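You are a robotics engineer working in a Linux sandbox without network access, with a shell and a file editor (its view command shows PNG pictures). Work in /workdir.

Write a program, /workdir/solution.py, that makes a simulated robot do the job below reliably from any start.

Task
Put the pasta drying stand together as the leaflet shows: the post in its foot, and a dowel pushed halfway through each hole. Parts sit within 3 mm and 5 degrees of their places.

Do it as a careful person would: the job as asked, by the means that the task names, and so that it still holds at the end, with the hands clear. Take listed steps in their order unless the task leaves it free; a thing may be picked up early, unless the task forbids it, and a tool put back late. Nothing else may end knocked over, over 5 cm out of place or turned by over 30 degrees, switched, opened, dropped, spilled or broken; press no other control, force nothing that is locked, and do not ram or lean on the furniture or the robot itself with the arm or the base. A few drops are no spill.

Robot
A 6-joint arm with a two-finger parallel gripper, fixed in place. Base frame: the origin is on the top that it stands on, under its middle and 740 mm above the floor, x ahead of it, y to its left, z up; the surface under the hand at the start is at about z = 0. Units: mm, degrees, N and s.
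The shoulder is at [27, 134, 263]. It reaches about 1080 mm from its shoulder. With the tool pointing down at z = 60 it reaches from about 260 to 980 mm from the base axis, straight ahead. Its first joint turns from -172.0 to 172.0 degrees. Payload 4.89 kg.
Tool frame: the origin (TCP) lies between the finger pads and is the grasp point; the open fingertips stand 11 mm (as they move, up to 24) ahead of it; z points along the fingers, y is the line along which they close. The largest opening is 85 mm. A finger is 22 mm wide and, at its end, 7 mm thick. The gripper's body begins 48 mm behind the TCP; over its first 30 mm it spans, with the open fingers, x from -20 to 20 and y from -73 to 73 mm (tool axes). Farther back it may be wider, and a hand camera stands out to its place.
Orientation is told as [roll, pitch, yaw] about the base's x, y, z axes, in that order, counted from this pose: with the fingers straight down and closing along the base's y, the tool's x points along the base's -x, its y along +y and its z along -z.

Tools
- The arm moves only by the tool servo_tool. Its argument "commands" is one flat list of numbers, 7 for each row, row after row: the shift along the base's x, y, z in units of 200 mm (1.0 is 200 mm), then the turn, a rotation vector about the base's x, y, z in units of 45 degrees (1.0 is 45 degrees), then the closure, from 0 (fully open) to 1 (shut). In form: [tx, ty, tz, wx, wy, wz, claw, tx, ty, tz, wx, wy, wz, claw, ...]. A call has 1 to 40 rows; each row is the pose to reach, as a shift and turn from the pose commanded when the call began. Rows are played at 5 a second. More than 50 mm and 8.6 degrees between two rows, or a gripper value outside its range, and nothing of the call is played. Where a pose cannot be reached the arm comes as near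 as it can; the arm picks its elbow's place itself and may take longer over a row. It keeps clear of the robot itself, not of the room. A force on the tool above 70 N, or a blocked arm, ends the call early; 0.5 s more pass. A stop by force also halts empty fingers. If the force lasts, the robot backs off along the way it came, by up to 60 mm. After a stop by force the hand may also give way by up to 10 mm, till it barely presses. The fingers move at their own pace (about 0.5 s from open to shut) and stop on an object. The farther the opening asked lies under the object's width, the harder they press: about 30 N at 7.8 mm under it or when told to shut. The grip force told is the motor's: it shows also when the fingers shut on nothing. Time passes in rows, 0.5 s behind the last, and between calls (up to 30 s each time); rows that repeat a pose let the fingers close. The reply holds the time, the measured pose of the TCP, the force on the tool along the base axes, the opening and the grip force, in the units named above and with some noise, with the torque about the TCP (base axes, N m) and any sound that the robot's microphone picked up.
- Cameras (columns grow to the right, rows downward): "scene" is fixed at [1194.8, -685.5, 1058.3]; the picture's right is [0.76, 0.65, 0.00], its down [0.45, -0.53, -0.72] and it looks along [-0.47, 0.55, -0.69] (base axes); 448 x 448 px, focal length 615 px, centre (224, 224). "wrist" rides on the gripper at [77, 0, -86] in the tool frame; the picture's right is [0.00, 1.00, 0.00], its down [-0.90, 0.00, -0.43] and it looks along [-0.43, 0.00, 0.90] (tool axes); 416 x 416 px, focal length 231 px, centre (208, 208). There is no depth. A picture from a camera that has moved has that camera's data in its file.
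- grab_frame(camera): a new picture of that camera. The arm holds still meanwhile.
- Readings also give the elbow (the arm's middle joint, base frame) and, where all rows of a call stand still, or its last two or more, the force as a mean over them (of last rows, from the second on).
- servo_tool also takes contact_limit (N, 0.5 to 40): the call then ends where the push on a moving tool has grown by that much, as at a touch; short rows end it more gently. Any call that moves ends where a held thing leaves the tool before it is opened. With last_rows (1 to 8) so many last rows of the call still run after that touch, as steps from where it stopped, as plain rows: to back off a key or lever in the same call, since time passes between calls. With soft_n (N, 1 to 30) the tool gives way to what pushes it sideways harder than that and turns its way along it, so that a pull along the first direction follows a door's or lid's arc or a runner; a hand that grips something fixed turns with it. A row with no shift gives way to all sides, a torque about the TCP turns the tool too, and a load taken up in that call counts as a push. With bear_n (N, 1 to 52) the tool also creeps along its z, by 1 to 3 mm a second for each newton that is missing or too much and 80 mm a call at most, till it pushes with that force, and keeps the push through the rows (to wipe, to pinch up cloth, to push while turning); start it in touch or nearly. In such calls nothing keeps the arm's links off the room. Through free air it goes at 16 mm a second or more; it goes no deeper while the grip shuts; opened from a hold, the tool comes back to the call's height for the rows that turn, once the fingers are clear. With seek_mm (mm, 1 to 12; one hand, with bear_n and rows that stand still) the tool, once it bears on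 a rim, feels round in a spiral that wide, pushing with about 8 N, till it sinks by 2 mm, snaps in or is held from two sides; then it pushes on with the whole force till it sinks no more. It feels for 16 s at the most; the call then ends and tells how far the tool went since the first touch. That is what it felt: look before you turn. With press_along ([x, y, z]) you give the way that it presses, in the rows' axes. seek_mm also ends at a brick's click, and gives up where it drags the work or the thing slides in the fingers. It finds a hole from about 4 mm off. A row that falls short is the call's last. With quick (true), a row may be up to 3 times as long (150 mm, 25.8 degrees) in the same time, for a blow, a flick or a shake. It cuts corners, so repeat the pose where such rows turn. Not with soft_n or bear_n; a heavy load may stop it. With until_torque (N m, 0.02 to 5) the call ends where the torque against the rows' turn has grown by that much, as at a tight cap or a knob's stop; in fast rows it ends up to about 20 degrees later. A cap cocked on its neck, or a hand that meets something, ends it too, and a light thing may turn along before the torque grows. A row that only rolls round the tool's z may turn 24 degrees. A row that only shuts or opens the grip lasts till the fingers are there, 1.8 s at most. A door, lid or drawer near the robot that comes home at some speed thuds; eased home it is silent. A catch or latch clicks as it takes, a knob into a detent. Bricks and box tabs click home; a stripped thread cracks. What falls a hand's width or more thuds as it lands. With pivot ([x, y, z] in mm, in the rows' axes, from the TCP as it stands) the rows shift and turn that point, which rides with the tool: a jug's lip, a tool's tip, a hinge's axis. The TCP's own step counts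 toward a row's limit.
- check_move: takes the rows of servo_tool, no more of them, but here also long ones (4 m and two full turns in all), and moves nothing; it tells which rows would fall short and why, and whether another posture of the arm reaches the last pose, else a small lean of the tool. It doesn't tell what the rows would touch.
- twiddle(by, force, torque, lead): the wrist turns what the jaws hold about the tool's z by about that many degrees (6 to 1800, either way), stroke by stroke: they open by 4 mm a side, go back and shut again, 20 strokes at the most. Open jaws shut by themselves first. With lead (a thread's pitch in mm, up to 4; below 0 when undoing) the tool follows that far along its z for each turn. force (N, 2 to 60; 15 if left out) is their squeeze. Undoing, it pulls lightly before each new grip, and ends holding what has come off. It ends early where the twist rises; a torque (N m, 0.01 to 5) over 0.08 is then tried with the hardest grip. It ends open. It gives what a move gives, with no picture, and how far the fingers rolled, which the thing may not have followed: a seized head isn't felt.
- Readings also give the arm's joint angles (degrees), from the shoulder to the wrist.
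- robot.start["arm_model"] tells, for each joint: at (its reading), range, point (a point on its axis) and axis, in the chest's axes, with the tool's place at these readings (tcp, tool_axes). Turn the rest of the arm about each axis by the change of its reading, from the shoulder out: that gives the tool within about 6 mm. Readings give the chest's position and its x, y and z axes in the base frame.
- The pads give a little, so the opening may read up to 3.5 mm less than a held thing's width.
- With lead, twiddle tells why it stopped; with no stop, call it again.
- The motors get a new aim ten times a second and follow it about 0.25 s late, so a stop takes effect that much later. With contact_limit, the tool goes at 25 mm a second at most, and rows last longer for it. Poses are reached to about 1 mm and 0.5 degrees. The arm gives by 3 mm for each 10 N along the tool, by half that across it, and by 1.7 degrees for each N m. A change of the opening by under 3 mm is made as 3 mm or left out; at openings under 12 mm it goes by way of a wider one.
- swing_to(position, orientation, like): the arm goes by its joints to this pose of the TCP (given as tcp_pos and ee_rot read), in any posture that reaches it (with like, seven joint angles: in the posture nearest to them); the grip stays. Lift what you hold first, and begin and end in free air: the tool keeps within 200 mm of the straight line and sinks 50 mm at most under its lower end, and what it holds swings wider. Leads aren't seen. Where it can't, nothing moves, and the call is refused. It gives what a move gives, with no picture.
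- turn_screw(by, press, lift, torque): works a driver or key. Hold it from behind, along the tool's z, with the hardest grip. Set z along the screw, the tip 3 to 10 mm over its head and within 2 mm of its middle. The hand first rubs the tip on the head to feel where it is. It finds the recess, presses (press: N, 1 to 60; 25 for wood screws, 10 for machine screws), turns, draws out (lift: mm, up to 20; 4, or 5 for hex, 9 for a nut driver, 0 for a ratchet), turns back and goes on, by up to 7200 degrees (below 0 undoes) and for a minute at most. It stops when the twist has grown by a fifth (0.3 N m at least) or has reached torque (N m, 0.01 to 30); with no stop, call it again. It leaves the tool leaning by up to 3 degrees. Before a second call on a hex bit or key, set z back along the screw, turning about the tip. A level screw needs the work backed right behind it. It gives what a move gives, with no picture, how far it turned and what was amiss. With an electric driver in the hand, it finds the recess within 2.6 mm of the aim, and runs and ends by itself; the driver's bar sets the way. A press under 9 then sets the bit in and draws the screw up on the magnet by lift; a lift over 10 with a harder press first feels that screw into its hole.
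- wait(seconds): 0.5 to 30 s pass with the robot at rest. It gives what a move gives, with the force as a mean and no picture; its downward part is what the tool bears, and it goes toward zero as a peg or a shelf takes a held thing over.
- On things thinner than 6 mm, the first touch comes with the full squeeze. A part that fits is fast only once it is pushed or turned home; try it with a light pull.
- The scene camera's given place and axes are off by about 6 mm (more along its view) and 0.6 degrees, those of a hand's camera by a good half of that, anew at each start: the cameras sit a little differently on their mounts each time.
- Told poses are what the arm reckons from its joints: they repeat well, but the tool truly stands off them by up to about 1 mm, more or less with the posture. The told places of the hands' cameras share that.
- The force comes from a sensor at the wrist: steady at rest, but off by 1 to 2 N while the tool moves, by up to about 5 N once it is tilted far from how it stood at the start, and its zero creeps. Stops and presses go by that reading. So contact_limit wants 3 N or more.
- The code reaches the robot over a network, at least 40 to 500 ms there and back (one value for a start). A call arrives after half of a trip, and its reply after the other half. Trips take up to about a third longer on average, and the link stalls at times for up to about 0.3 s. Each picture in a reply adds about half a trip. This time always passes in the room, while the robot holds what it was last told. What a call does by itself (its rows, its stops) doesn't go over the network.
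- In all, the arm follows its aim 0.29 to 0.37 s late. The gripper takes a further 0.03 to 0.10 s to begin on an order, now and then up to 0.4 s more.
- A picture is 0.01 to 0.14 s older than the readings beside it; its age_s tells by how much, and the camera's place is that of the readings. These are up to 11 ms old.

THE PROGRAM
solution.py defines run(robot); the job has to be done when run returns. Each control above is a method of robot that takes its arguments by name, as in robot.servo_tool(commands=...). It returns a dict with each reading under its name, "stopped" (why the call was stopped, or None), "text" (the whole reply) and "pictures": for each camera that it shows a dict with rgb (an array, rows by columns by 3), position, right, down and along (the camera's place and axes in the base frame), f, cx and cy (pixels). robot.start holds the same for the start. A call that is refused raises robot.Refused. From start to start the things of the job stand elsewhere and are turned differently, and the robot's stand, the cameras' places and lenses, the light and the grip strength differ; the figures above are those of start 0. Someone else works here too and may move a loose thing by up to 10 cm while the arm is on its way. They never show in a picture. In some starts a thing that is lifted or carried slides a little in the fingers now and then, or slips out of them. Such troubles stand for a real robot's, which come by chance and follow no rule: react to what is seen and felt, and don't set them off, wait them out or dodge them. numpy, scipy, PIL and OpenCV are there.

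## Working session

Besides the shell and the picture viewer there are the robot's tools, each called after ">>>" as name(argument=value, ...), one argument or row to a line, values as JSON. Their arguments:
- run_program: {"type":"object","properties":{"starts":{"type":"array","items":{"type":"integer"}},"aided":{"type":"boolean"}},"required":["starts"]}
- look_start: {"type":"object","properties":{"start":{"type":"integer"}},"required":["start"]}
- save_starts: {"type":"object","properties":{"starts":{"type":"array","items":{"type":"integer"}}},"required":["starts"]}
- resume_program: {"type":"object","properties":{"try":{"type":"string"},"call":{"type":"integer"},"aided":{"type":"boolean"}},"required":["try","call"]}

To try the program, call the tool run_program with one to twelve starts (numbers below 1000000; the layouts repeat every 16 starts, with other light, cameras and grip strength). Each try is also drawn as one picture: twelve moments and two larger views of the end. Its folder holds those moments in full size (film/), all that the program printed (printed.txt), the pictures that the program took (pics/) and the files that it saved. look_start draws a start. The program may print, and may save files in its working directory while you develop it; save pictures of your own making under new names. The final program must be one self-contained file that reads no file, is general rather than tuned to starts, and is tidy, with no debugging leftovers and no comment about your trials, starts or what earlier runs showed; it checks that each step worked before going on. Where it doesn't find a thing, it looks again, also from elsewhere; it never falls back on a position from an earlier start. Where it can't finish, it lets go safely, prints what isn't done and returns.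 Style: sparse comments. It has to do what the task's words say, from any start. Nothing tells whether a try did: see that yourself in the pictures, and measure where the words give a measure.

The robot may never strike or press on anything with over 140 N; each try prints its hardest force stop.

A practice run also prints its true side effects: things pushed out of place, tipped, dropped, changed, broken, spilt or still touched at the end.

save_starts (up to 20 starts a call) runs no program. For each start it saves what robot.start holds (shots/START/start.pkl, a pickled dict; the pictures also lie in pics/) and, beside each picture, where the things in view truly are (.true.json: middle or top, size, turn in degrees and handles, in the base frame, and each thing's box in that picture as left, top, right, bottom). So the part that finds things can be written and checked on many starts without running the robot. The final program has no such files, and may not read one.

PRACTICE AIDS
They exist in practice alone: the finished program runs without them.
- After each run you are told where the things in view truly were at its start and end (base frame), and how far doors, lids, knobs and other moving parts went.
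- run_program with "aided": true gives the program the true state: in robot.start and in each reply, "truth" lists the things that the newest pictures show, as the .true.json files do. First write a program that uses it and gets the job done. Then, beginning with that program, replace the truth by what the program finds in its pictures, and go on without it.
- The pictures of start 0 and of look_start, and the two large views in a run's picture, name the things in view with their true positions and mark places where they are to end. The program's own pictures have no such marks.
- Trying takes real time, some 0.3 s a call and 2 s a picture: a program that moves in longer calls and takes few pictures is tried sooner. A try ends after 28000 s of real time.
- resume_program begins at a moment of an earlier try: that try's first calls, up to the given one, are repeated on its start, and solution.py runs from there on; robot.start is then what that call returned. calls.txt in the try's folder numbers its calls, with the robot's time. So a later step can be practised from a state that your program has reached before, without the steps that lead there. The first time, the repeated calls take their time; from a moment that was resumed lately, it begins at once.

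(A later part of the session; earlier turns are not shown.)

```bash
cd /workdir && sed -n 451,871p src/p7_job.py
```

```text
        arm = self.arm
        held = self.take_post()
        for miss in range(4):
            if miss % 2 == 0:
                view = arm.look_at(self.foot[:3, 3] + FOOT_TOP * Z, (300, 360, 440), leans=(-25, -10, 5))
                held = self.look_at_held_post(view, held)
                self.locate_foot(view)
            cost, seat = self.seat_for(held)
            if cost == np.inf:
                raise Trouble("no way to bring the post to the foot")
            target = seat @ held
            arm.travel(shifted(seat, 60 * Z))
            held = self.look_at_held_post(arm.look(), held)
            if self.lower_post(target @ inverse(held)):
                break
            arm.slide(shifted(seat, 60 * Z))
        else:
            raise Trouble("the tenon did not go into the socket")
        self.post = level_pose(target[:3, 3], azimuth((arm.tool @ held)[:3, 0]))
        self.seated = True
        self.release(52)
        self.note_obstacles()
        try:
            self.check_stand()
        except Trouble:
            self.seated = False
            raise

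    def check_stand(self, *holes):
        """Looks down on the stand, once across each of these holes, and measures the foot and the post. Returns the views.
        A bare post is looked at aslant, from two sides."""
        arm, views = self.arm, []
        arm.set_opening(FULL_OPENING if arm.load is None else 0)
        for k in holes if self.filled else (0, 3):
            hole = self.post @ hole_pose(k)
            yaws = azimuth(hole[:3, 0]) + np.add.outer([90, 270], [0, -15, 15, -30, 30]).ravel()
            if views:
                yaws = yaws[np.abs(wrap(yaws - azimuth(-arm.tool[:3, 0]))) > 80]
            middle = np.append(place(hole, 0.6 * self.filled.get(k, 0) * X)[:2], 180)
            if self.filled:
                views.append(arm.look_at(middle, (360, 420, 490), yaws, (5, -10, 20), (0, -0.27)))
            else:
                views.append(arm.look_at(middle, (300, 360, 430), yaws, (25, 12, 0), (0, 0.1)))
            moved = self.locate_foot(views[-1])
            self.post = level_pose(np.append(self.foot[:2, 3], SEAT_Z), azimuth(self.post[:3, 0]))
            if moved:
                self.post = spot_holes(views[-1:], self.post, self.filled)[1]
            self.note_obstacles()
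        self.foot = self.fit_disc(views, self.foot[:3, 3], (3, 2))[0]
        post = level_pose(np.append(self.foot[:2, 3], SEAT_Z), azimuth(self.post[:3, 0]))
        pivot = level_pose(np.append(self.foot[:2, 3], self.PIVOT_Z), 0)
        post, share = fit(SEATED_POST, views, post, pivot, (0.3, 0.3, 0.3, 0.5, 0.5, 1 if self.filled else 3), (7, 4, 2))
        if self.filled:
            stand = Model(off_a_dowel, self.stand_shapes(), ends_count=False)
            post, share = fit(stand, views, post, pivot, (0.01, 0.01, 0.01, 0.01, 0.01, 1), (5, 3, 2))
        if share < 0.35:
            raise Trouble("the post is not seated in the foot")
        self.post = post
        self.note_obstacles()
        return views

    def stand_shapes(self):
        return SEATED_POST.solids + [place(seated_dowel(*entry), DOWEL_SHAPE) for entry in self.filled.items()]

    def tilt(self):
        return np.degrees(np.arccos(min(1.0, self.post[2, 2])))

    def straighten_post(self):
        """Sets a post that has stuck at a slant upright, by shutting the fingers on its knob over the foot's middle."""
        arm, options = self.arm, []
        for flip, lean in itertools.product((90, -90), (0, 15, -15, 30, -30)):
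            R = hand_turn(azimuth(self.post[:3, 2]) + flip, lean)
            grasp = pose(np.append(self.foot[:2, 3], SEAT_Z + KNOB) - 16 * R[:, 2], R)
            way = [drawn_back(grasp, 45), grasp]
            options.append((self.room.work_cost(way, 60) + abs(lean) / 2 + arm.whim(), way))
        self.grip_in_place(options, 60)
        self.release(60)

    # The dowels

    def hole_frame(self, k, side):
        hole = self.post @ hole_pose(k)
        return level_pose(hole[:3, 3], azimuth(hole[:3, 0]) + side)

    def aim_pose(self, k, held, side, roll):
        """The tool pose from which the camera sees the hole just over the dowel's tip."""
        eye = place(inverse(held), self.arm.mount[:3, 3])
        drop = 15 - 43 * np.hypot(*eye[:2]) / (DOWEL_HALF - eye[2])
        return dowel_in(shifted(self.hole_frame(k, side), -drop * Z), -60, self.PLAY, roll) @ inverse(held)

    def plan_insertion(self, k, held, depth, start=None):
        """(side, roll) from which a dowel held like this can be brought to that depth, or None."""
        load, options = rod_spheres(held, DOWEL_HALF, DOWEL_R), []
        for side, roll in itertools.product((0, 180), (0, 12, -12, 24, -24)):
            end = dowel_in(self.hole_frame(k, side), depth, self.PLAY, roll) @ inverse(held)
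            way = [self.aim_pose(k, held, side, roll), end, drawn_back(end, 60)]
            overhang = max(0, 40 - self.room.inside((way[0] @ held)[:3, 3]))
            options.append((self.room.work_cost(way, 10, load) + abs(roll) / 2 + overhang / 8 + self.arm.whim(), (side, roll)))
        return cheapest(options, lambda entry: self.arm.can_travel(self.aim_pose(k, held, *entry), 10, load, start))

    def pick_options(self, dowel, lean, tip, rolls):
        """(cost, (grasp, the dowel's pose in the tool frame, the way up)) for each free way to take a dowel."""
        arm, room = self.arm, self.room
        things, others = self.things(), self.dowel_points(but=dowel)
        for flip, roll in itertools.product((False, True), rolls):
            R = rod_frame(dowel, flip)
            point = dowel[:3, 3] + (DOWEL_HALF - tip) * R[:, 0]
            if on_a_rest(dowel):
                floor = REST_SPINE if abs(roll) < 30 else 1.5
            else:
                crowded = np.any(np.all(np.abs((things - point) @ R[:, :2]) < (19, 25), 1))
                floor = FOOT_TOP + 1 - 7 * min(arm.failures, 2) if crowded else 0.6
            grasp = grip_pose(point, R @ hand_turn(0, lean, roll), 15, NARROW, floor)
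            if grasp is None or finger_gap(grasp, NARROW, others) < DOWEL_R + 2:
                continue
            held = dowel_hold(lean, tip, (point - grasp[:3, 3]) @ grasp[:3, 2])
            above = arm.kin.solve(drawn_back(grasp, 55))[0]
            gap = room.clearance(above, NARROW)[0]
            cost = room.work_cost([drawn_back(grasp, 55), grasp], NARROW) if gap > 6 else np.inf
            if cost < np.inf:
                cost += max(0, 25 - gap) + abs(roll) + room.effort(arm.joints, above) / 150 + arm.whim()
                out = R[:, 0] * np.sign(R[:, 0] @ (point - arm.kin.base)) * (1, 1, 0)
                for draw, height in itertools.product((0, 50, 100), (75, 45)):
                    lift = [shifted(grasp, draw * a * out + b * Z) for a, b in ((0, 22), (1, 24), (1, height))]
                    extra = room.work_cost(lift, 10, rod_spheres(held, DOWEL_HALF, DOWEL_R))
                    if extra < np.inf:
                        yield cost + extra + draw / 20 - height / 10, (grasp, held, lift)

    def hardest_first(self, dowels):
        """The dowels, led by those for which a full stand would leave the fewest grips."""
        self.note_obstacles(dict.fromkeys(range(len(HOLES)), 0))
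        ease = [sum(any(self.pick_options(T, lean, tip, self.EASY_ROLLS)) for lean, tip, _ in self.GRIPS)
                + self.arm.whim() / 6 for T in dowels]
        self.note_obstacles()
        return [dowels[i] for i in np.argsort(ease, kind="stable")]

    def plan_direct(self, k, dowels):
        """(grasp, hold, way up, way into the hole, depth allowed) for the first dowel that can be brought to hole k."""
        ways = [(*grip, self.EASY_ROLLS) for grip in self.GRIPS] + [(*grip, self.STEEP_ROLLS) for grip in self.GRIPS[:0:-1]]
        for dowel, (lean, tip, nearest, rolls) in itertools.product(dowels, ways):
            pick = cheapest(self.pick_options(dowel, lean, tip, rolls), self.can_pick)
            entry = pick and self.plan_insertion(k, pick[1], tip - nearest, pick[2][-1])
            if entry:
                return (*pick, entry, tip - nearest)
        return None

    def plan_move(self, dowels):
        """(grasp, hold, way up, tool pose that lays it on free table, 0) for the first dowel that can be moved."""
        for dowel in dowels:
            picks = [(cost + abs(tip - DOWEL_HALF) / 8 + lean / 3, pick)
                     for lean, tip in itertools.product((0, 12, 25, 40), range(10, 251, 20))
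                     for cost, pick in self.pick_options(dowel, lean, tip, (0,))]
            pick = cheapest(picks, self.can_pick)
            things = np.vstack([self.things(), self.dowel_points(but=dowel)])
            aside = pick and self.handy_place(dowel, pick[0], DOWEL_R, things, ((25, 0, 12, 0), (-25, 180, 12, 0)))
            if aside is not None:
                return (*pick, aside, 0)
        return None

    def can_pick(self, pick):
        return self.arm.can_travel(drawn_back(pick[0], 55), NARROW)

    def plan_dowel(self, k, dowels):
        """Fallen dowels come first, as they may lie on others."""
        fallen, resting = ([T for T in dowels if on_a_rest(T) == wanted] for wanted in (False, True))
        return self.plan_direct(k, fallen) or self.plan_move(fallen) or self.plan_direct(k, resting) or self.plan_move(resting)

    def hide_stand(self, views):
        for view in views:
            view.hide([place(self.post, shape) for shape in self.stand_shapes()] + [box_corners(*PLATE.T)], 4)
        return views

    def locate_dowel(self, k):
        """The plan for a loose dowel that has just been seen from close by."""
        arm, searched = self.arm, 0
        arm.set_opening(FULL_OPENING)
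        while searched < 3:
            plan = self.plan_dowel(k, self.hardest_first(self.loose))
            if plan is None:
                views, searched = self.hide_stand(self.look_round(self.foot[:3, 3])), searched + 1
                self.loose = spot_dowels(views, self.foot[:3, 3], 850, (REST_Z, DOWEL_R, 35))
                continue
            dowel = plan[0] @ plan[1]
            middle, self.loose = dowel[:3, 3], [T for T in self.loose if not same_dowel(T, dowel)]
            views = [arm.look_at(middle, (320, 390, 470))] + ([self.look_across(dowel)] if self.spilled or searched else [])
            seen = sorted(find_dowels(self.hide_stand(views), middle, 280), key=lambda T: np.linalg.norm(T[:3, 3] - middle))
            self.loose = [T for T in self.loose if not any(same_dowel(T, S) for S in seen)] + seen
            plan = self.plan_dowel(k, seen)
            if plan is not None:
                return plan
            searched += 0.25
        raise Trouble("no loose dowel was found within reach")

    def push(self, hole, held, roll, depth, end):
        """Slides the held dowel through the hole in short steps, giving way where it binds. Returns the depth reached.
        The post leans with the dowel's drag, so the dowel dips as much, or more in a jam, and overshoots by that lean."""
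        arm, sense = self.arm, np.sign(end - depth)
        lean = sense * (hole[2, 3] - self.PIVOT_Z) * np.radians(self.PLAY)
        slants = [(self.PLAY, 0), (self.PLAY, 0), (0.8, 0), (3.2, 0), (self.PLAY, 1.8), (self.PLAY, -1.8)]

        def feel(depth, pitch, yaw, step):
            """Moves there. Returns the force in the hole's axes, with x along the push."""
            free = arm.slide(dowel_in(hole, depth, sense * pitch, roll, yaw) @ inverse(held), step=step)
            return (arm.force() - zero) @ hole[:3, :3] * (sense, 1, 1) if free else -9 * X

        zero = arm.rest_force()
        feel(depth, *slants[0], 4)
        binds = False
        while sense * (end + lean - depth) > 0 and slants and arm.width > 5:
            step, left = 10 if depth < self.SAFE_DEPTH else 6 if binds else 16, abs(end + lean - depth)
            ahead = end + lean if left < step + 2 else depth + sense * step
            felt = feel(ahead, *slants[0], step / 2)
            binds = -felt[0] > force_limit(hole[2, 3])
            if depth > 0:
                hole = hole @ pose((0, 0.8, 0.8) * np.clip(felt - np.clip(felt, -0.4, 0.4), -1, 1))
            if not binds or depth >= self.SAFE_DEPTH:
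                depth = ahead
            elif feel(depth, *slants[0], 5)[0] < 0.7:
                break
            if binds:
                pitch, yaw = slants.pop(0)
                if -felt[0] > 2.5 and pitch < 4:
                    slants.insert(0, (pitch + 1.3, yaw))
        if depth < self.SAFE_DEPTH or arm.width < 5:
            return depth
        feel(depth - lean, 0, 0, 4)
        return depth - lean

    def look_at_held_dowel(self, view, held):
        """The dowel's pose. A slide along it can be told from a tilt only where its rear end shows too."""
        T = view.tool @ held
        frame = pose(place(view.tool, 15 * Z), T[:3, :3])
        both_ends = view.sample(view.log, view.pixels(place(T, -(DOWEL_HALF + 4) * Z)))[1]
        guesses = [turned(T, tilt * frame[:3, 1], frame[:3, 3]) @ pose(slip * Z)
                   for tilt in (0, -3, 3, -6, 6, -10) for slip in ((0, -4, 4, -8, 8) if both_ends else (0,))]
        spread = (0.1, 0.5, 2 if both_ends else 0.05, 0.3, 2, 0.01)
        dowel, share = fit_any(HELD_DOWEL, [view], guesses, frame, spread, (10, 5, 3, 2), 0.75)
        if share < 0.55:
            raise Trouble("the dowel has shifted in the fingers")
        return dowel

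    def aim(self, k, held, side, roll):
        """Holds the dowel before hole k and measures both in one picture. Returns the hole's frame and the hold."""
        arm = self.arm
        arm.travel(self.aim_pose(k, held, side, roll))
        view = arm.look()
        dowel = self.look_at_held_dowel(view, held)
        view.hide([place(dowel, DOWEL_SHAPE)], 3)
        pivot = pose(np.append(self.foot[:2, 3], self.PIVOT_Z), self.hole_frame(k, side)[:3, :3])
        post, _ = fit(SEATED_POST, [view], self.post, pivot, (0.05, 1, 1, 0.5, 0.02, 0.05), (7, 4, 2))
        hole = level_pose((post @ hole_pose(k))[:3, 3], azimuth(pivot[:3, 0]))
        return hole if shows_hole(view, hole) else None, inverse(view.tool) @ dowel

    def take_dowel(self, k):
        """Returns the dowel's pose in the tool frame, the way into hole k and the depth that it allows."""
        arm = self.arm
        for _ in range(4):
            grasp, held, lift, goal, reach = self.locate_dowel(k)
            dowel = grasp @ held
            arm.set_opening(NARROW)
            arm.travel(drawn_back(grasp, 55))
            frame = level_pose(dowel[:3, 3], azimuth(dowel[:3, 2]))
            seen, share = fit(DOWEL_SIDES, [arm.look()], dowel, frame, (0.1, 5, 0.3, 0.01, 0.1, 1), (8, 4, 2))
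            shift = (seen - dowel)[:3, 3] * (1, 1, 0)
            if share < 0.5 or np.linalg.norm(shift) > 8:
                raise Trouble("the dowel is not where it was")
            self.take(shifted(grasp, shift), [shifted(T, shift) for T in lift], 2 * DOWEL_R)
            arm.load = rod_spheres(held, DOWEL_HALF, DOWEL_R)
            self.loose = [T for T in self.loose if not same_dowel(T, dowel)]
            if reach:
                return held, goal, reach
            self.lay_down(goal, NARROW)
            self.loose.append(goal @ held)
        raise Trouble("the dowel lies awkwardly")

    def insert_dowel(self, k):
        arm = self.arm
        held, (side, roll), reach = self.take_dowel(k)
        end = reach - 5 if reach < DOWEL_HALF else DOWEL_HALF
        for dy, dz in ((0, 0), (0, 1.2), (0, -1.5), (1.5, 0), (-1.5, 0), (0, 3), (0, -3)):
            hole, held = self.aim(k, held, side, roll)
            if hole is not None:
                hole = hole @ pose((0, dy, dz))
                arm.slide(dowel_in(hole, -24, self.PLAY, roll) @ inverse(held), step=12)
                depth = self.push(hole, held, roll, -24, end)
                if depth < self.SAFE_DEPTH and arm.width > 5:
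                    arm.slide(*[dowel_in(hole, d, -1.5, roll) @ inverse(held) for d in (depth - 10, -35, -60)], step=6)
                # A dowel that has slipped out of the fingers may well have stayed in the hole.
                if depth >= self.SAFE_DEPTH or arm.width < 5:
                    return self.leave_dowel(k, side, depth)
            self.check_stand(k)
            side, roll = self.plan_insertion(k, held, reach) or (side, roll)
        raise Trouble("the dowel did not go into the hole")

    def leave_dowel(self, k, side, depth):
        self.release(NARROW)
        self.filled[k] = (depth - DOWEL_HALF) * (1 if side == 0 else -1)
        self.note_obstacles()

    def measure_dowel(self, k, views, span=20):
        """Learns how far off the middle the dowel in hole k sits; False if its ends were not seen."""
        hole = self.post @ hole_pose(k)
        dowel = self.post @ seated_dowel(k, self.filled[k])
        dowel, share = fit(DOWEL_SIDES, views, dowel, hole, (0.01, 0.1, 0.1, 0.01, 0.05, 0.5), (2.5, 2))
        shift, ends = find_ends(views, dowel, span)
        if share < 0.4 or ends < 0.5:
            return False
        self.filled[k] += shift
        self.note_obstacles()
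        return True

    def shift_dowel(self, k, target=0.0):
        """Takes the dowel in hole k by one end and slides it to this offset from the middle."""
        options, nearest = [], 95 if k < max(self.filled) else 55
        for side, lean, tip, roll in itertools.product((0, 180), (20, 5), (240, 215, 190), (0, 12, -12, 24, -24)):
            hole, held = self.hole_frame(k, side), dowel_hold(lean, tip)
            depths = DOWEL_HALF + np.array([self.filled[k], target]) * (1 if side == 0 else -1)
            grasp, end = (dowel_in(hole, depth, droop(depth - DOWEL_HALF), roll) @ inverse(held) for depth in depths)
            if tip - depths.max() > nearest:
                cost = self.room.work_cost([drawn_back(grasp, 50), grasp, end, drawn_back(end, 50)], NARROW)
                cost += abs(roll) / 2 + (240 - tip) / 10 + 3 * (depths[0] > depths[1]) + self.arm.whim()
                options.append((cost, (drawn_back(grasp, 50), grasp, (hole, held, roll, *depths), side)))
        *_, slide, side = self.grip_in_place(options, NARROW)
        if self.arm.width < 5:
            raise Trouble("the fingers closed on nothing")
        self.leave_dowel(k, side, self.push(*slide))

    def plan_nudge(self, k, offset):
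        """A way for the shut fingertips that pushes the dowel in hole k from this offset to the middle, or None."""
        hole, options = self.hole_frame(k, 180 if offset > 0 else 0), []
        for lean, roll in itertools.product((10, 20, 30, 2), (0, 12, -12, 24, -24, 36, -36)):
            R = hole[:3, :3] @ hand_turn(0, lean, roll)
            end = pose(place(hole, (-DOWEL_HALF, 0, -2)) - R @ (-11, 0, fingertip(0)), R)
            start = shifted(end, -(abs(offset) + 7) * hole[:3, 0])
            way = [drawn_back(start, 40), start, shifted(end, self.give[k] * hole[:3, 0])]
            options.append((self.room.work_cost(way, 0) + abs(roll) / 4 + abs(lean - 12) / 3 + self.arm.whim(), way))
        return cheapest(options, lambda way: self.arm.can_travel(way[0], 0))

    def centre_dowel(self, k):
        """True if the dowel was nudged, which is more exact than a grip.
        Where only its other end can be nudged, that end is made to stand out."""
        arm, offset = self.arm, self.filled[k]
        way = self.plan_nudge(k, offset) if abs(offset) < 3 * self.NEARLY_CENTRED else None
        if way is None:
            beyond = -4 * np.sign(offset)
            self.shift_dowel(k, beyond if self.plan_nudge(k, beyond) else 0.0)
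            return False
        arm.set_opening(0)
        arm.travel(way[0])
        if arm.slide(way[1], step=5, contact_limit=3) and arm.slide(way[2], step=2, contact_limit=3):
            self.filled[k] = 0.0
        arm.slide(way[1], way[0], step=10)
        return True

    def check_dowel(self, k):
        if self.measure_dowel(k, self.check_stand(k)):
            return
        views = self.check_stand(k, k)
        if not self.measure_dowel(k, views, 110):
            sides = [DOWEL.edges(view, self.post @ seated_dowel(k, self.filled[k]), 2)[3] for view in views]
            if np.concatenate(sides).mean() < 0.35:
                del self.filled[k]
                self.note_obstacles()
                self.note_spill()
            raise Trouble("the dowel was not seen in its hole")

    def fill_hole(self, k):
        if k not in self.filled:
            self.insert_dowel(k)
        for _ in range(4):
            self.check_dowel(k)
            if abs(self.filled[k]) < self.NEARLY_CENTRED:
                return
            self.shift_dowel(k)
        raise Trouble("the dowel does not slide through")

    def finish(self):
        """Corrects the post and the dowels until a look at all of them finds nothing amiss.
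        This comes last because the dowels creep whenever the post rocks."""
        nudged = {}
        for _ in range(8):
            views = self.check_stand(1, 1)
            if self.tilt() > 0.7:
                self.straighten_post()
                continue
            for k in [k for k in self.filled if not self.measure_dowel(k, views)]:
                self.check_dowel(k)
            off = {k: offset for k, offset in self.filled.items() if abs(offset) > self.CENTRED}
            if not off:
                return
            # A tight dowel takes the post along at first, so what a nudge fell short is added to the next.
            for k in off.keys() & nudged.keys():
                self.give[k] = np.clip(self.give[k] + nudged[k] * off[k], 0, 9)
            nudged = {k: np.sign(offset) for k, offset in off.items() if self.centre_dowel(k)}
        raise Trouble("the stand does not stay true")

    def do(self):
        """Returns what is not done."""
        if not self.persist("looking round", self.survey, tries=3):
            return ["everything"]
        if not self.persist("post", self.seat_post, tries=7):
            return ["the post", "all dowels"]
        empty = range(len(HOLES))
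        for _ in range(2):
            for k in empty:
                self.persist("dowel %d" % (k + 1), self.fill_hole, k)
            true = self.persist("last check", self.finish, tries=3)
            empty = [k for k in range(len(HOLES)) if k not in self.filled]
            if not empty:
                break
        return ["dowel %d" % (k + 1) for k in empty] + ([] if true else ["the last check"])


def run(robot):
    job = Job(robot)
    try:
        undone = job.do()
    except robot.Refused as refusal:
        undone = ["the rest of the job (%s)" % refusal]
        job.let_go()
    print("Not done: " + ", ".join(undone) if undone else "The stand is assembled.")
```

>>> run_program(
  starts=[147,148,149,150],
  aided=true,
)

```text
start 147: the program ran to its end; ended at 229 s after 102 calls; force stops 0; side effects: pasta post on the floor; picture: runs/034_start147/film.png
truly, at the start (base frame, mm): round foot middle [540.0, -581.0, 14.0], turned -136.0 degrees; drilled post middle [440.0, -31.0, 17.0], turned -127.0 degrees; dowel middle [678.0, -324.0, 21.0], turned 166.0 degrees; dowel middle [666.0, -370.0, 21.0], turned 166.0 degrees; dowel middle [655.0, -413.0, 21.0], turned 166.0 degrees; dowel middle [358.0, -99.0, 21.0], turned 135.0 degrees; dowel middle [325.0, -133.0, 21.0], turned 135.0 degrees; dowel middle [293.0, -164.0, 21.0], turned 135.0 degrees; post block middle [251.0, -258.0, 13.0], turned 135.0 degrees; dowel rest middle [325.0, -132.0, 11.0], turned 135.0 degrees; dowel rest middle [666.0, -369.0, 11.0], turned 166.0 degrees; leaflet middle [371.0, -712.0, 133.0], turned 138.0 degrees
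truly, at the end (base frame, mm): round foot middle [540.0, -581.0, 14.0], turned -136.0 degrees; dowel middle [677.0, -327.0, 21.0], turned 167.0 degrees; dowel middle [666.0, -372.0, 21.0], turned 167.0 degrees; dowel middle [657.0, -417.0, 21.0], turned 167.0 degrees; dowel middle [358.0, -99.0, 21.0], turned 135.0 degrees; dowel middle [325.0, -133.0, 21.0], turned 135.0 degrees; dowel middle [293.0, -164.0, 21.0], turned 135.0 degrees
post: the arm was stopped on its way (test drop)
post: the post was not found
post: no free place to look from
post: no free place to look from
post: no free place to look from
post: no free place to look from
post: no free place to look from
Not done: the post, all dowels
real time 193 s, cpu 33 s

start 148: the program ran to its end; ended at 961 s after 384 calls; force stops 0; side effects: none; picture: runs/034_start148/film.png
truly, at the start (base frame, mm): round foot middle [125.0, -552.0, 14.0], turned -81.0 degrees; drilled post middle [19.0, -447.0, 17.0], turned 90.0 degrees; dowel middle [216.0, -851.0, 21.0], turned 74.0 degrees; dowel middle [171.0, -839.0, 21.0], turned 74.0 degrees; dowel middle [127.0, -827.0, 21.0], turned 74.0 degrees; dowel middle [266.0, -246.0, 21.0], turned 101.0 degrees; dowel middle [219.0, -255.0, 21.0], turned 101.0 degrees; dowel middle [176.0, -263.0, 21.0], turned 101.0 degrees; dowel rest middle [220.0, -255.0, 11.0], turned 101.0 degrees
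truly, at the end (base frame, mm): round foot middle [122.0, -551.0, 14.0], turned -80.0 degrees; drilled post middle [122.0, -551.0, 148.0], turned -80.0 degrees; dowel middle [216.0, -851.0, 21.0], turned 74.0 degrees; dowel middle [171.0, -839.0, 21.0], turned 75.0 degrees; dowel middle [123.0, -553.0, 128.0], turned 99.0 degrees; dowel middle [266.0, -246.0, 21.0], turned 101.0 degrees; dowel middle [219.0, -255.0, 21.0], turned 101.0 degrees; dowel middle [240.0, -560.0, 5.0], turned 95.0 degrees; dowel rest middle [172.0, -839.0, 11.0], turned 75.0 degrees; dowel rest middle [220.0, -255.0, 11.0], turned 101.0 degrees; post block middle [-5.0, -360.0, 13.0], turned 90.0 degrees; leaflet middle [-124.0, -830.0, 133.0], turned 86.0 degrees
post: the arm was stopped on its way (test drop)
dowel 1: the arm was stopped on its way (test drop)
dowel 1: the fingers met something
dowel 1: the fingers met something
dowel 2: the fingers met something
dowel 2: the fingers met something
dowel 2: the fingers met something
dowel 2: the arm was stopped on its way (test drop)
dowel 2: the fingers met something
dowel 3: the fingers met something
dowel 3: the fingers met something
dowel 3: the fingers met something
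dowel 3: the fingers met something
dowel 3: the fingers met something
dowel 4: the fingers met something
dowel 4: the fingers met something
dowel 4: the fingers met something
dowel 4: the fingers met something
dowel 4: the fingers met something
ABORTED
real time 832 s, cpu 100 s

start 149: the program ran to its end; ended at 2287 s after 881 calls; force stops 0; side effects: none; picture: runs/034_start149/film.png
truly, at the start (base frame, mm): round foot middle [196.0, -569.0, 14.0], turned -171.0 degrees; drilled post middle [242.0, -289.0, 17.0], turned 177.0 degrees; dowel middle [206.0, -833.0, 21.0], turned 97.0 degrees; dowel middle [159.0, -838.0, 21.0], turned 97.0 degrees; dowel middle [115.0, -844.0, 21.0], turned 97.0 degrees; dowel middle [189.0, -310.0, 21.0], turned 90.0 degrees; dowel middle [142.0, -310.0, 21.0], turned 90.0 degrees; dowel middle [97.0, -310.0, 21.0], turned 90.0 degrees; dowel rest middle [160.0, -838.0, 11.0], turned 97.0 degrees; leaflet middle [-125.0, -767.0, 133.0], turned 69.0 degrees; post block middle [-5.0, -360.0, 13.0], turned 90.0 degrees; dowel rest middle [143.0, -310.0, 11.0], turned 90.0 degrees
truly, at the end (base frame, mm): round foot middle [200.0, -552.0, 14.0], turned -173.0 degrees; drilled post middle [200.0, -552.0, 148.0], turned -83.0 degrees; dowel middle [199.0, -552.0, 176.0], turned -23.0 degrees; dowel middle [201.0, -552.0, 248.0], turned -113.0 degrees; dowel middle [199.0, -552.0, 200.0], turned 7.0 degrees; dowel middle [200.0, -552.0, 152.0], turned 127.0 degrees; dowel middle [201.0, -553.0, 224.0], turned 36.0 degrees; dowel middle [200.0, -552.0, 128.0], turned 97.0 degrees
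post: the arm was stopped on its way (test drop)
post: the post is not seated in the foot
post: it did not come up
post: the tenon did not go into the socket
post: the post was not found
dowel 1: the arm was stopped on its way (test drop)
dowel 2: the arm was stopped on its way (test drop)
dowel 3: the arm was stopped on its way (test drop)
dowel 4: the arm was stopped on its way (test drop)
dowel 5: the arm was stopped on its way (test drop)
dowel 5: the fingers met something
dowel 5: the fingers met something
dowel 6: the arm was stopped on its way (test drop)
The stand is assembled.
real time 2238 s, cpu 215 s

start 150: the program ran to its end; ended at 1707 s after 713 calls; force stops 0; side effects: none; picture: runs/034_start150/film.png
truly, at the start (base frame, mm): round foot middle [222.0, -566.0, 14.0], turned 86.0 degrees; drilled post middle [-28.0, -589.0, 17.0], turned 79.0 degrees; dowel middle [254.0, -821.0, 21.0], turned 119.0 degrees; dowel middle [213.0, -844.0, 21.0], turned 119.0 degrees; dowel middle [174.0, -866.0, 21.0], turned 119.0 degrees; dowel middle [188.0, -291.0, 21.0], turned 100.0 degrees; dowel middle [142.0, -300.0, 21.0], turned 100.0 degrees; dowel middle [98.0, -308.0, 21.0], turned 100.0 degrees; dowel rest middle [142.0, -300.0, 11.0], turned 100.0 degrees; post block middle [-5.0, -360.0, 13.0], turned 90.0 degrees
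truly, at the end (base frame, mm): round foot middle [223.0, -567.0, 14.0], turned 86.0 degrees; drilled post middle [222.0, -567.0, 148.0], turned -94.0 degrees; dowel middle [223.0, -567.0, 200.0], turned -5.0 degrees; dowel middle [223.0, -567.0, 176.0], turned -34.0 degrees; dowel middle [223.0, -566.0, 248.0], turned 55.0 degrees; dowel middle [222.0, -567.0, 224.0], turned -155.0 degrees; dowel middle [223.0, -567.0, 152.0], turned -63.0 degrees; dowel middle [222.0, -567.0, 128.0], turned -93.0 degrees
post: the arm was stopped on its way (test drop)
post: the tenon did not go into the socket
dowel 1: the arm was stopped on its way (test drop)
dowel 2: the arm was stopped on its way (test drop)
dowel 4: the arm was stopped on its way (test drop)
dowel 4: the fingers closed on nothing, or on something else
dowel 5: the arm was stopped on its way (test drop)
dowel 5: the fingers met something
dowel 5: the fingers met something
dowel 5: the fingers met something
dowel 6: no loose dowel was found within reach
dowel 6: the arm was stopped on its way (test drop)
The stand is assembled.
real time 1779 s, cpu 182 s
```

```bash
cd /workdir && cut -c1-230 runs/034_start147/out.txt | sed -n '/seat_post/,$p' | head -70
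```

```text
> seat_post [] #31 53s
  > take_post [] #31 53s
    > locate_post [] #31 53s
      find_post [34] [439.2 -31.5  17. ]ERR [-0.8 -0.5  0. ] yaw
    > plan_post [] #34 60s
      = [  0.9 -14.3  10. ] z [-0.   0.8 -0.6] [ 0.3 -0.5 -0.8] aside False
    fit POST [38] share 0.87 moved [-0.5 -1.1  0. ] [-5.3  0.   0.1] ERR [0.3 0.1 0. ] yaw 52.5/142.5 true -127.0 tilt 90.0 true 90
    fit POST [34, 38] share 0.83 moved [-0.1  0.3  0.2] [-0.2 -0.   1.1] ERR [ 0.   0.1 -0.3] yaw 52.5/142.5 true -127.0 tilt 90.2 true 90
    > take [34.0] #38 66s
      #39 [421.7  -4.2  58.2] F [-1.3  0.1 -1.8] w 46.0 T [-0.14, -0.24, 0.13]
      #40 [433.7 -22.   30.3] F [-1.4  0.4 -2.1] w 46.0 T [-0.19, -0.21, 0.1]
      #41 [433.7 -21.9  30.4] F [-1.6  0.6 -1.5] w 33.4 T [-0.14, -0.2, 0.11]
      #42 [422.4  -4.2  98. ] F [-1.4 -0.1 -3.9] w 33.4 T [-0.13, -0.19, 0.1]
  TEST DROP post [ 522.4 -166.3  153.5]
  #43 STOP test drop ['tcp_pos: [519.1, -157.6, 168.3]', 'ft_force: [-1.3, -0.1, -2.4]', 'mean force: [-1.45, -0.05, -2.32]', 'grip_width: 0.0', 'joint angles: [-24.9, 14.2, 0.0, 136.0, 174.3, 110.3, -154.7]', 'heard: thud, thud, 
  !! the arm was stopped on its way (test drop)
> let_go [] #43 78s
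  > note_spill [] #43 78s
  > release [14.0] #43 78s
> seat_post [] #45 82s
  > take_post [] #45 82s
    > locate_post [] #45 82s
      find_post [48] none
      > look_round [] #48 86s
      find_post [51, 53, 55, 57] none
      > look_round [] #57 100s
      find_post [61, 63, 65, 67] none
      > look_round [] #67 123s
      find_post [71, 73, 75, 77] none
      !! the post was not found
    !! the post was not found
  !! the post was not found
> let_go [] #77 144s
> seat_post [] #77 144s
  > take_post [] #77 144s
    > locate_post [] #77 144s
      > look_round [] #77 144s
      find_post [81, 83, 85, 87] none
      > look_round [] #87 165s
      find_post [91, 93, 95, 97] [-263.  -216.1   17. ]ERR [-1288.  -1164.1   7
      !! no free place to look from
    !! no free place to look from
  !! no free place to look from
> let_go [] #98 189s
> seat_post [] #98 189s
  > take_post [] #98 189s
    > locate_post [] #98 189s
      !! no free place to look from
    !! no free place to look from
  !! no free place to look from
> let_go [] #99 190s
> seat_post [] #99 190s
  > take_post [] #99 190s
    > locate_post [] #99 190s
      !! no free place to look from
    !! no free place to look from
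  !! no free place to look from
> let_go [] #100 191s
> seat_post [] #100 191s
  > take_post [] #100 191s
    > locate_post [] #100 191s
      !! no free place to look from
    !! no free place to look from
  !! no free place to look from
> let_go [] #101 192s
> seat_post [] #101 192s
  > take_post [] #101 192s
    > locate_post [] #101 192s
      !! no free place to look from
    !! no free place to look from
```

View /workdir/runs/034_start147/film.png

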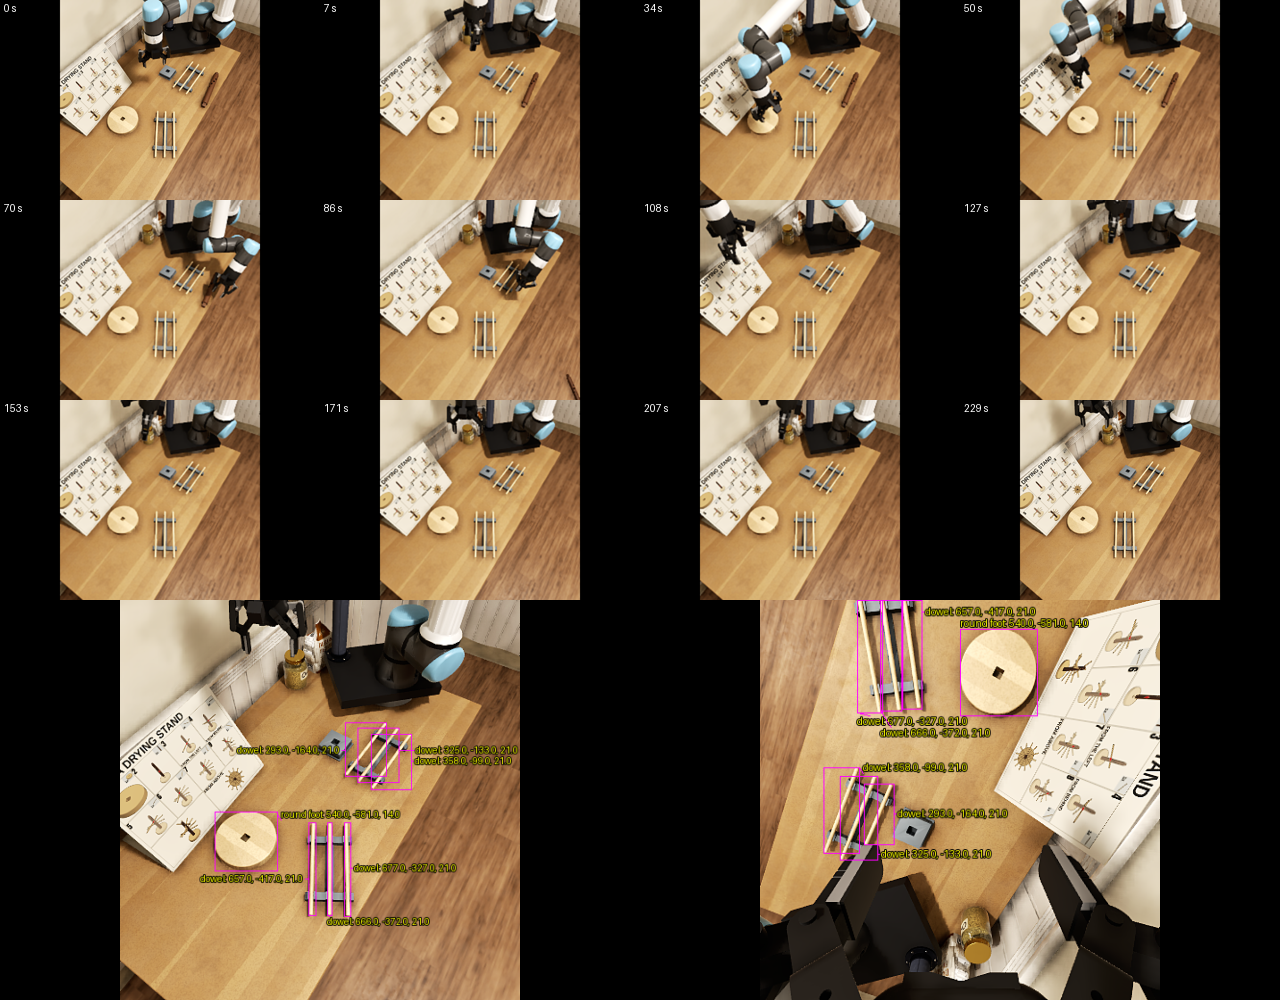

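```bash
cd /workdir && cut -c1-200 runs/034_start148/out.txt | sed -n '/seat_post/,$p' | grep -v "^ *#[0-9]* \[" | grep -v "note_spill\|> release\|> let_go" | head -120
```

```text
> seat_post [] #31 58s
  > take_post [] #31 58s
    > locate_post [] #31 58s
      find_post [34] [  19.1 -447.4   17. ]ERR [ 0.1 -0.4 -0. ] yaw
    > plan_post [] #34 63s
      = [ -2.4 -10.6  27.6] z [ 0.2  0.8 -0.6] [-0.6 -0.1 -0.8] aside False
    fit POST [37] share 0.71 moved [-0.2  0.4  0.1] [ 1.3  0.  -0. ] ERR [-0.2 -0.   0. ] yaw -90.4/-0.4 true 90.0 tilt 90.0 true 90
    fit POST [34, 37] share 0.74 moved [ 0.1 -0.4  0.2] [-0.4  0.1 -0.2] ERR [ 0.  -0.1  0.4] yaw -90.5/-0.5 true 90.0 tilt 90.4 true 90
    > take [34.0] #37 68s
  TEST DROP post [  99.7 -435.6  123.5]
  #42 STOP test drop ['tcp_pos: [125.2, -428.6, 136.3]', 'ft_force: [0.4, 3.3, -0.8]', 'mean force: [0.56, 3.24, -0.88]', 'grip_width: 0.0', 'joint angles: [-83.0, 15.6, 0.0, 134.3, 156.2, 120.1, -97.
  !! the arm was stopped on its way (test drop)
> seat_post [] #44 81s
  > take_post [] #44 81s
    > locate_post [] #44 81s
      find_post [47] [ 102.  -428.9   17. ]ERR [-1.   0.1 -0. ] yaw
      > look_across [] #47 84s
      fit POST [47, 49] share 0.68 moved [  3.6  -0.5 -15.2] [-0.   0.3 -0.2] ERR [-0.8 -0.4  0.8] yaw -77.9/12.1 true 102.0 tilt 90.3 true 90
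      fit POST [47, 49] share 0.67 moved [-1.9 -0.5 -7.4] [-0.  -3.1 -0.2] ERR [-0.8 -0.4  0.7] yaw -77.8/12.2 true 102.0 tilt 90.2 true 90
      fit POST [47, 49] share 0.42 moved [ 5.8  0.4 -2.8] [-0.  -7.9  0.6] ERR [-9.5 -1.5 21.4] yaw -77.3/12.9 true 102.0 tilt 77.6 true 90
      fit POST [47, 49] share 0.68 moved [ 5.6 -0.5 -7.6] [-0.   3.5 -0.2] ERR [-0.8 -0.4  0.7] yaw -77.8/12.2 true 102.0 tilt 90.2 true 90
      fit POST [47, 49] share 0.68 moved [ 0.2 -0.5  0.7] [-0.   0.2 -0.2] ERR [-0.8 -0.4  0.7] yaw -77.8/12.2 true 102.0 tilt 90.2 true 90
      fit POST [47, 49] share 0.45 moved [ 5.7  0.3 -2.5] [-0.  -2.3  0.5] ERR [-9.3 -1.6 14.9] yaw -77.3/12.9 true 102.0 tilt 79.7 true 90
      fit POST [47, 49] share 0.47 moved [  0.6  -0.2 -16.9] [-0.   1.  -0.3] ERR [-0.3  0.1  9.1] yaw -77.8/12.1 true 102.0 tilt 95.4 true 90
      fit POST [47, 49] share 0.69 moved [ -3.1  -0.6 -17.8] [-0.  -7.1 -0.2] ERR [-0.7 -0.4  0.8] yaw -77.9/12.1 true 102.0 tilt 90.4 true 90
      fit POST [47, 49] share 0.38 moved [ 6.3  0.3 -8.7] [  0.  -12.6   0.6] ERR [-10.1  -1.6  24.7] yaw -77.3/13.0 true 102.0 tilt 77.4 true 90
    > plan_post [] #49 89s
      = [ 0.1 -6.7 24.7] z [-0.   0.8 -0.6] [-0.6 -0.1 -0.8] aside False
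    fit POST [52] share 0.67 moved [ 1.  -0.1 -0. ] [-7.2 -0.   0.1] ERR [ 0.3 -0.3  0.7] yaw -77.8/12.2 true 102.0 tilt 90.4 true 90
    fit POST [47, 52] share 0.70 moved [-0.   0.4 -0.7] [ 0.1 -0.  -0. ] ERR [-0.4 -0.5  0.3] yaw -77.7/12.2 true 102.0 tilt 90.3 true 90
    > take [34.0] #52 97s
  > look_at_held_post [] #58 111s
    fit HELD_POST [58] share 0.79 moved [-0.5  0.8 -0.4] [ 0.6  0.  -2.1] ERR [ 0.3 -0.7  0.9] yaw -76.8/15.1 true 103.0 tilt 79.4 true 80
  fit DISC [58] share 1.00 moved [ 0.5 -0.9  0. ] [-0.  0. -0.] ERR [-0.2 -1.2 -0.2] yaw 8.9/-74.3 true -81.0 tilt 0.0 true 0
  fit FOOT [58] share 0.97 moved [-0.1 -0.  -0. ] [-0.  -0.   0.2] ERR [-0.3 -1.3 -0.3] yaw 9.1/-74.6 true -81.0 tilt 0.0 true 0
  > look_at_held_post [] #61 128s
    fit HELD_POST [61] share 0.85 moved [-0.1 -0.2  0.4] [ 0.1 -0.  -0.4] ERR [ 0.7 -0.5  1.4] yaw 98.7/-84.6 true -81.0 tilt 0.4 true 1
  > lower_post [] #61 128s
    #63 STOP stopped in row 20: the force on the tool changed by as much as was asked; the commanded pose now lies on the row's line, as far along as the tool got ['tcp_pos: [131.2, -549.7, 174.0]', '
    = True
  > check_stand [] #65 139s
    fit DISC [68] share 1.00 moved [ 1.2 -0.  -0. ] [-0.  0. -0.] ERR [ 0.3 -0.3 -0.2] yaw 8.9/-78.5 true -81.0 tilt 0.0 true 0
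    fit DISC [70] share 0.99 moved [ 0.7 -0.6 -0. ] [-0. -0. -0.] ERR [-0.1 -1.  -0.2] yaw 8.9/-79.4 true -81.0 tilt 0.0 true 0
    fit DISC [68, 70] share 0.99 moved [ 0.9 -0.3 -0.1] [-0.  0. -0.] ERR [ 0.1 -0.6 -0.3] yaw 8.9/-75.8 true -81.0 tilt 0.0 true 0
    fit SEATED_POST [68, 70] share 0.74 moved [-0.3  0.1  0.5] [-0.  -0.2  0.4] ERR [-0.6 -0.4 -0. ] yaw 99.1/173.2 true -81.0 tilt 0.2 true 0
> fill_hole [0] #70 145s
  > insert_dowel [0] #70 145s
    > take_dowel [0] #70 145s
      > locate_dowel [0] #70 145s
        > plan_dowel [0] #71 146s
          > plan_move [] #71 146s
          = [ 176.6 -264.9   21. ] ((0, -24), 90) slope 0.0 draw [ 17.4 -98.5   2. ]
        > look_across [] #74 153s
        find_dowels [74, 76] [ 265.8 -246.8   21.7]ERR [-0.2 -0.8  0.7] yaw | [ 174.7 -263.4   20.9]ERR [-0.3 -1.4 -0.1] yaw | [ 219.1 -255.8   21.1]ERR [ 0.1 -0.8  0.1] yaw
        > plan_dowel [0] #76 157s
          > plan_move [] #76 157s
          = [ 174.7 -263.4   20.9] ((0, -24), 90) slope -0.3 draw [ 18.8 -98.2   2. ]
      fit DOWEL_SIDES [79] share 0.88 moved [ 0.1 -0.2  0.1] [-0.   0.  -0.1] ERR [-0.1 -1.3 -0. ] yaw 8.8/100.8 true 101.0 tilt 90.3 true 9
      > take [10.0] #79 161s
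    > aim [0, 0, -24] #83 171s
      TEST DROP 0 [ 250.1 -698.   196.1]
      #84 STOP test drop ['tcp_pos: [247.7, -718.3, 209.7]', 'ft_force: [-1.4, 1.0, 0.1]', 'mean force: [-1.56, 0.65, 0.07]', 'grip_width: 0.0', 'joint angles: [-91.2, 50.6, 0.0, 49.8, 77.1, 73.6, 161
      !! the arm was stopped on its way (test drop)
    !! the arm was stopped on its way (test drop)
  !! the arm was stopped on its way (test drop)
> fill_hole [0] #86 182s
  > insert_dowel [0] #86 182s
    > take_dowel [0] #86 182s
      > locate_dowel [0] #86 182s
        > plan_dowel [0] #87 183s
          > plan_move [] #87 183s
          > plan_move [] #87 183s
        > look_round [] #87 183s
        > plan_dowel [0] #96 212s
          > plan_move [] #96 212s
          = [ 260.1 -700.1   21. ] ((0, -12), 130) slope -0.0 draw [0. 0. 2.]
        > look_across [] #98 221s
        find_dowels [98, 100] [ 261.5 -695.2    7.4]ERR [-0.5 -1.2  2.4] yaw | [ 215.4 -852.1   22.8]ERR [-0.6 -1.1  1.8] yaw | [ 126.5 -828.1   22.4]ERR [-0.5 -1.1  1.4] yaw | [ 169.6 -840.    23. ]E
        > plan_dowel [0] #100 225s
          > plan_move [] #100 225s
            > handy_place [5.0, ((25, 0, 12, 0), (-25, 180, 12, 0))] #100 225s
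          = [ 261.5 -695.2    7.4] ('MOVE', array([ 245.1, -552.6,    4.7])) slope 0.1 draw [0. 0. 2.]
      fit DOWEL_SIDES [103] share 0.95 moved [-0.  -0.3 -0.1] [0. 0. 0.] ERR [-0.8 -1.2  2.3] yaw -79.9/-79.9 true 100.0 tilt 89.9 true 28
      > take [10.0] #103 234s
        #105 STOP stopped in row 10: the force on the tool changed by as much as was asked; the commanded pose now lies on the row's line, as far along as the tool got ['tcp_pos: [239.3, -573.4, 26.5]
        !! the fingers met something
      !! the fingers met something
    !! the fingers met something
  !! the fingers met something
> fill_hole [0] #107 239s
  > insert_dowel [0] #107 239s
    > take_dowel [0] #107 239s
      > locate_dowel [0] #107 239s
        > plan_dowel [0] #108 241s
          > plan_move [] #108 241s
            > handy_place [5.0, ((25, 0, 12, 0), (-25, 180, 12, 0))] #108 241s
          = [ 261.5 -695.2    7.4] ('MOVE', array([ 245.1, -522.6,    4.7])) slope 0.1 draw [0. 0. 2.]
        > look_across [] #110 249s
        find_dowels [110, 112] [ 261.5 -695.7    6.3]ERR [-0.5 -1.7  1.3] yaw
        > plan_dowel [0] #112 252s
          > plan_move [] #112 252s
            > handy_place [5.0, ((25, 0, 12, 0), (-25, 180, 12, 0))] #112 252s
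          = [ 261.5 -695.7    6.3] ('MOVE', array([ 245.1, -552.6,    4.7])) slope -0.1 draw [0. 0. 2.]
      fit DOWEL_SIDES [115] share 0.92 moved [-0.  -0.1 -0.1] [ 0.  -0.   0.1] ERR [-0.5 -1.7  1.2] yaw 100.2/-79.9 true 100.0 tilt 90.1 true 28
      > take [10.0] #115 260s
      > lay_down [24.0] #119 266s
        #121 STOP stopped in row 17: the force on the tool changed by as much as was asked; the commanded pose now lies on the row's line, as far along as the tool got ['tcp_pos: [229.2, -464.7, 27.1]
      > locate_dowel [0] #123 276s
        > plan_dowel [0] #124 277s
          = [ 245.1 -552.6    4.7] ((0, 0), 35) slope -0.0 draw [0. 0. 2.]
        > look_across [] #126 281s
        find_dowels [126, 129] [ 244.8 -552.4    5.7]ERR [-0.2 -1.4  0.7] yaw | [ 266.3 -239.9    9.5]ERR [  0.3   6.1 -11.5]  | [ 214.2 -855.7   20.9]ERR [-1.8 -4.7 -0.1] yaw | [ 127.6 -821.8   20.7]
        > plan_dowel [0] #129 288s
          = [ 244.8 -552.4    5.7] ((0, -12), 90) slope 0.2 draw [0. 0. 2.]
      fit DOWEL_SIDES [132] share 0.99 moved [0.  0.5 0.1] [-0.   0.  -0.1] ERR [ 0.2 -1.4  0.8] yaw -80.1/-80.1 true 100.0 tilt 89.8 true 27
      > take [10.0] #132 293s
        #134 STOP stopped in row 10: the force on the tool changed by as much as was asked; the commanded pose now lies on the row's line, as far along as the tool got ['tcp_pos: [240.9, -529.2, 26.8]
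        !! the fingers met something
      !! the fingers met something
    !! the fingers met something
```

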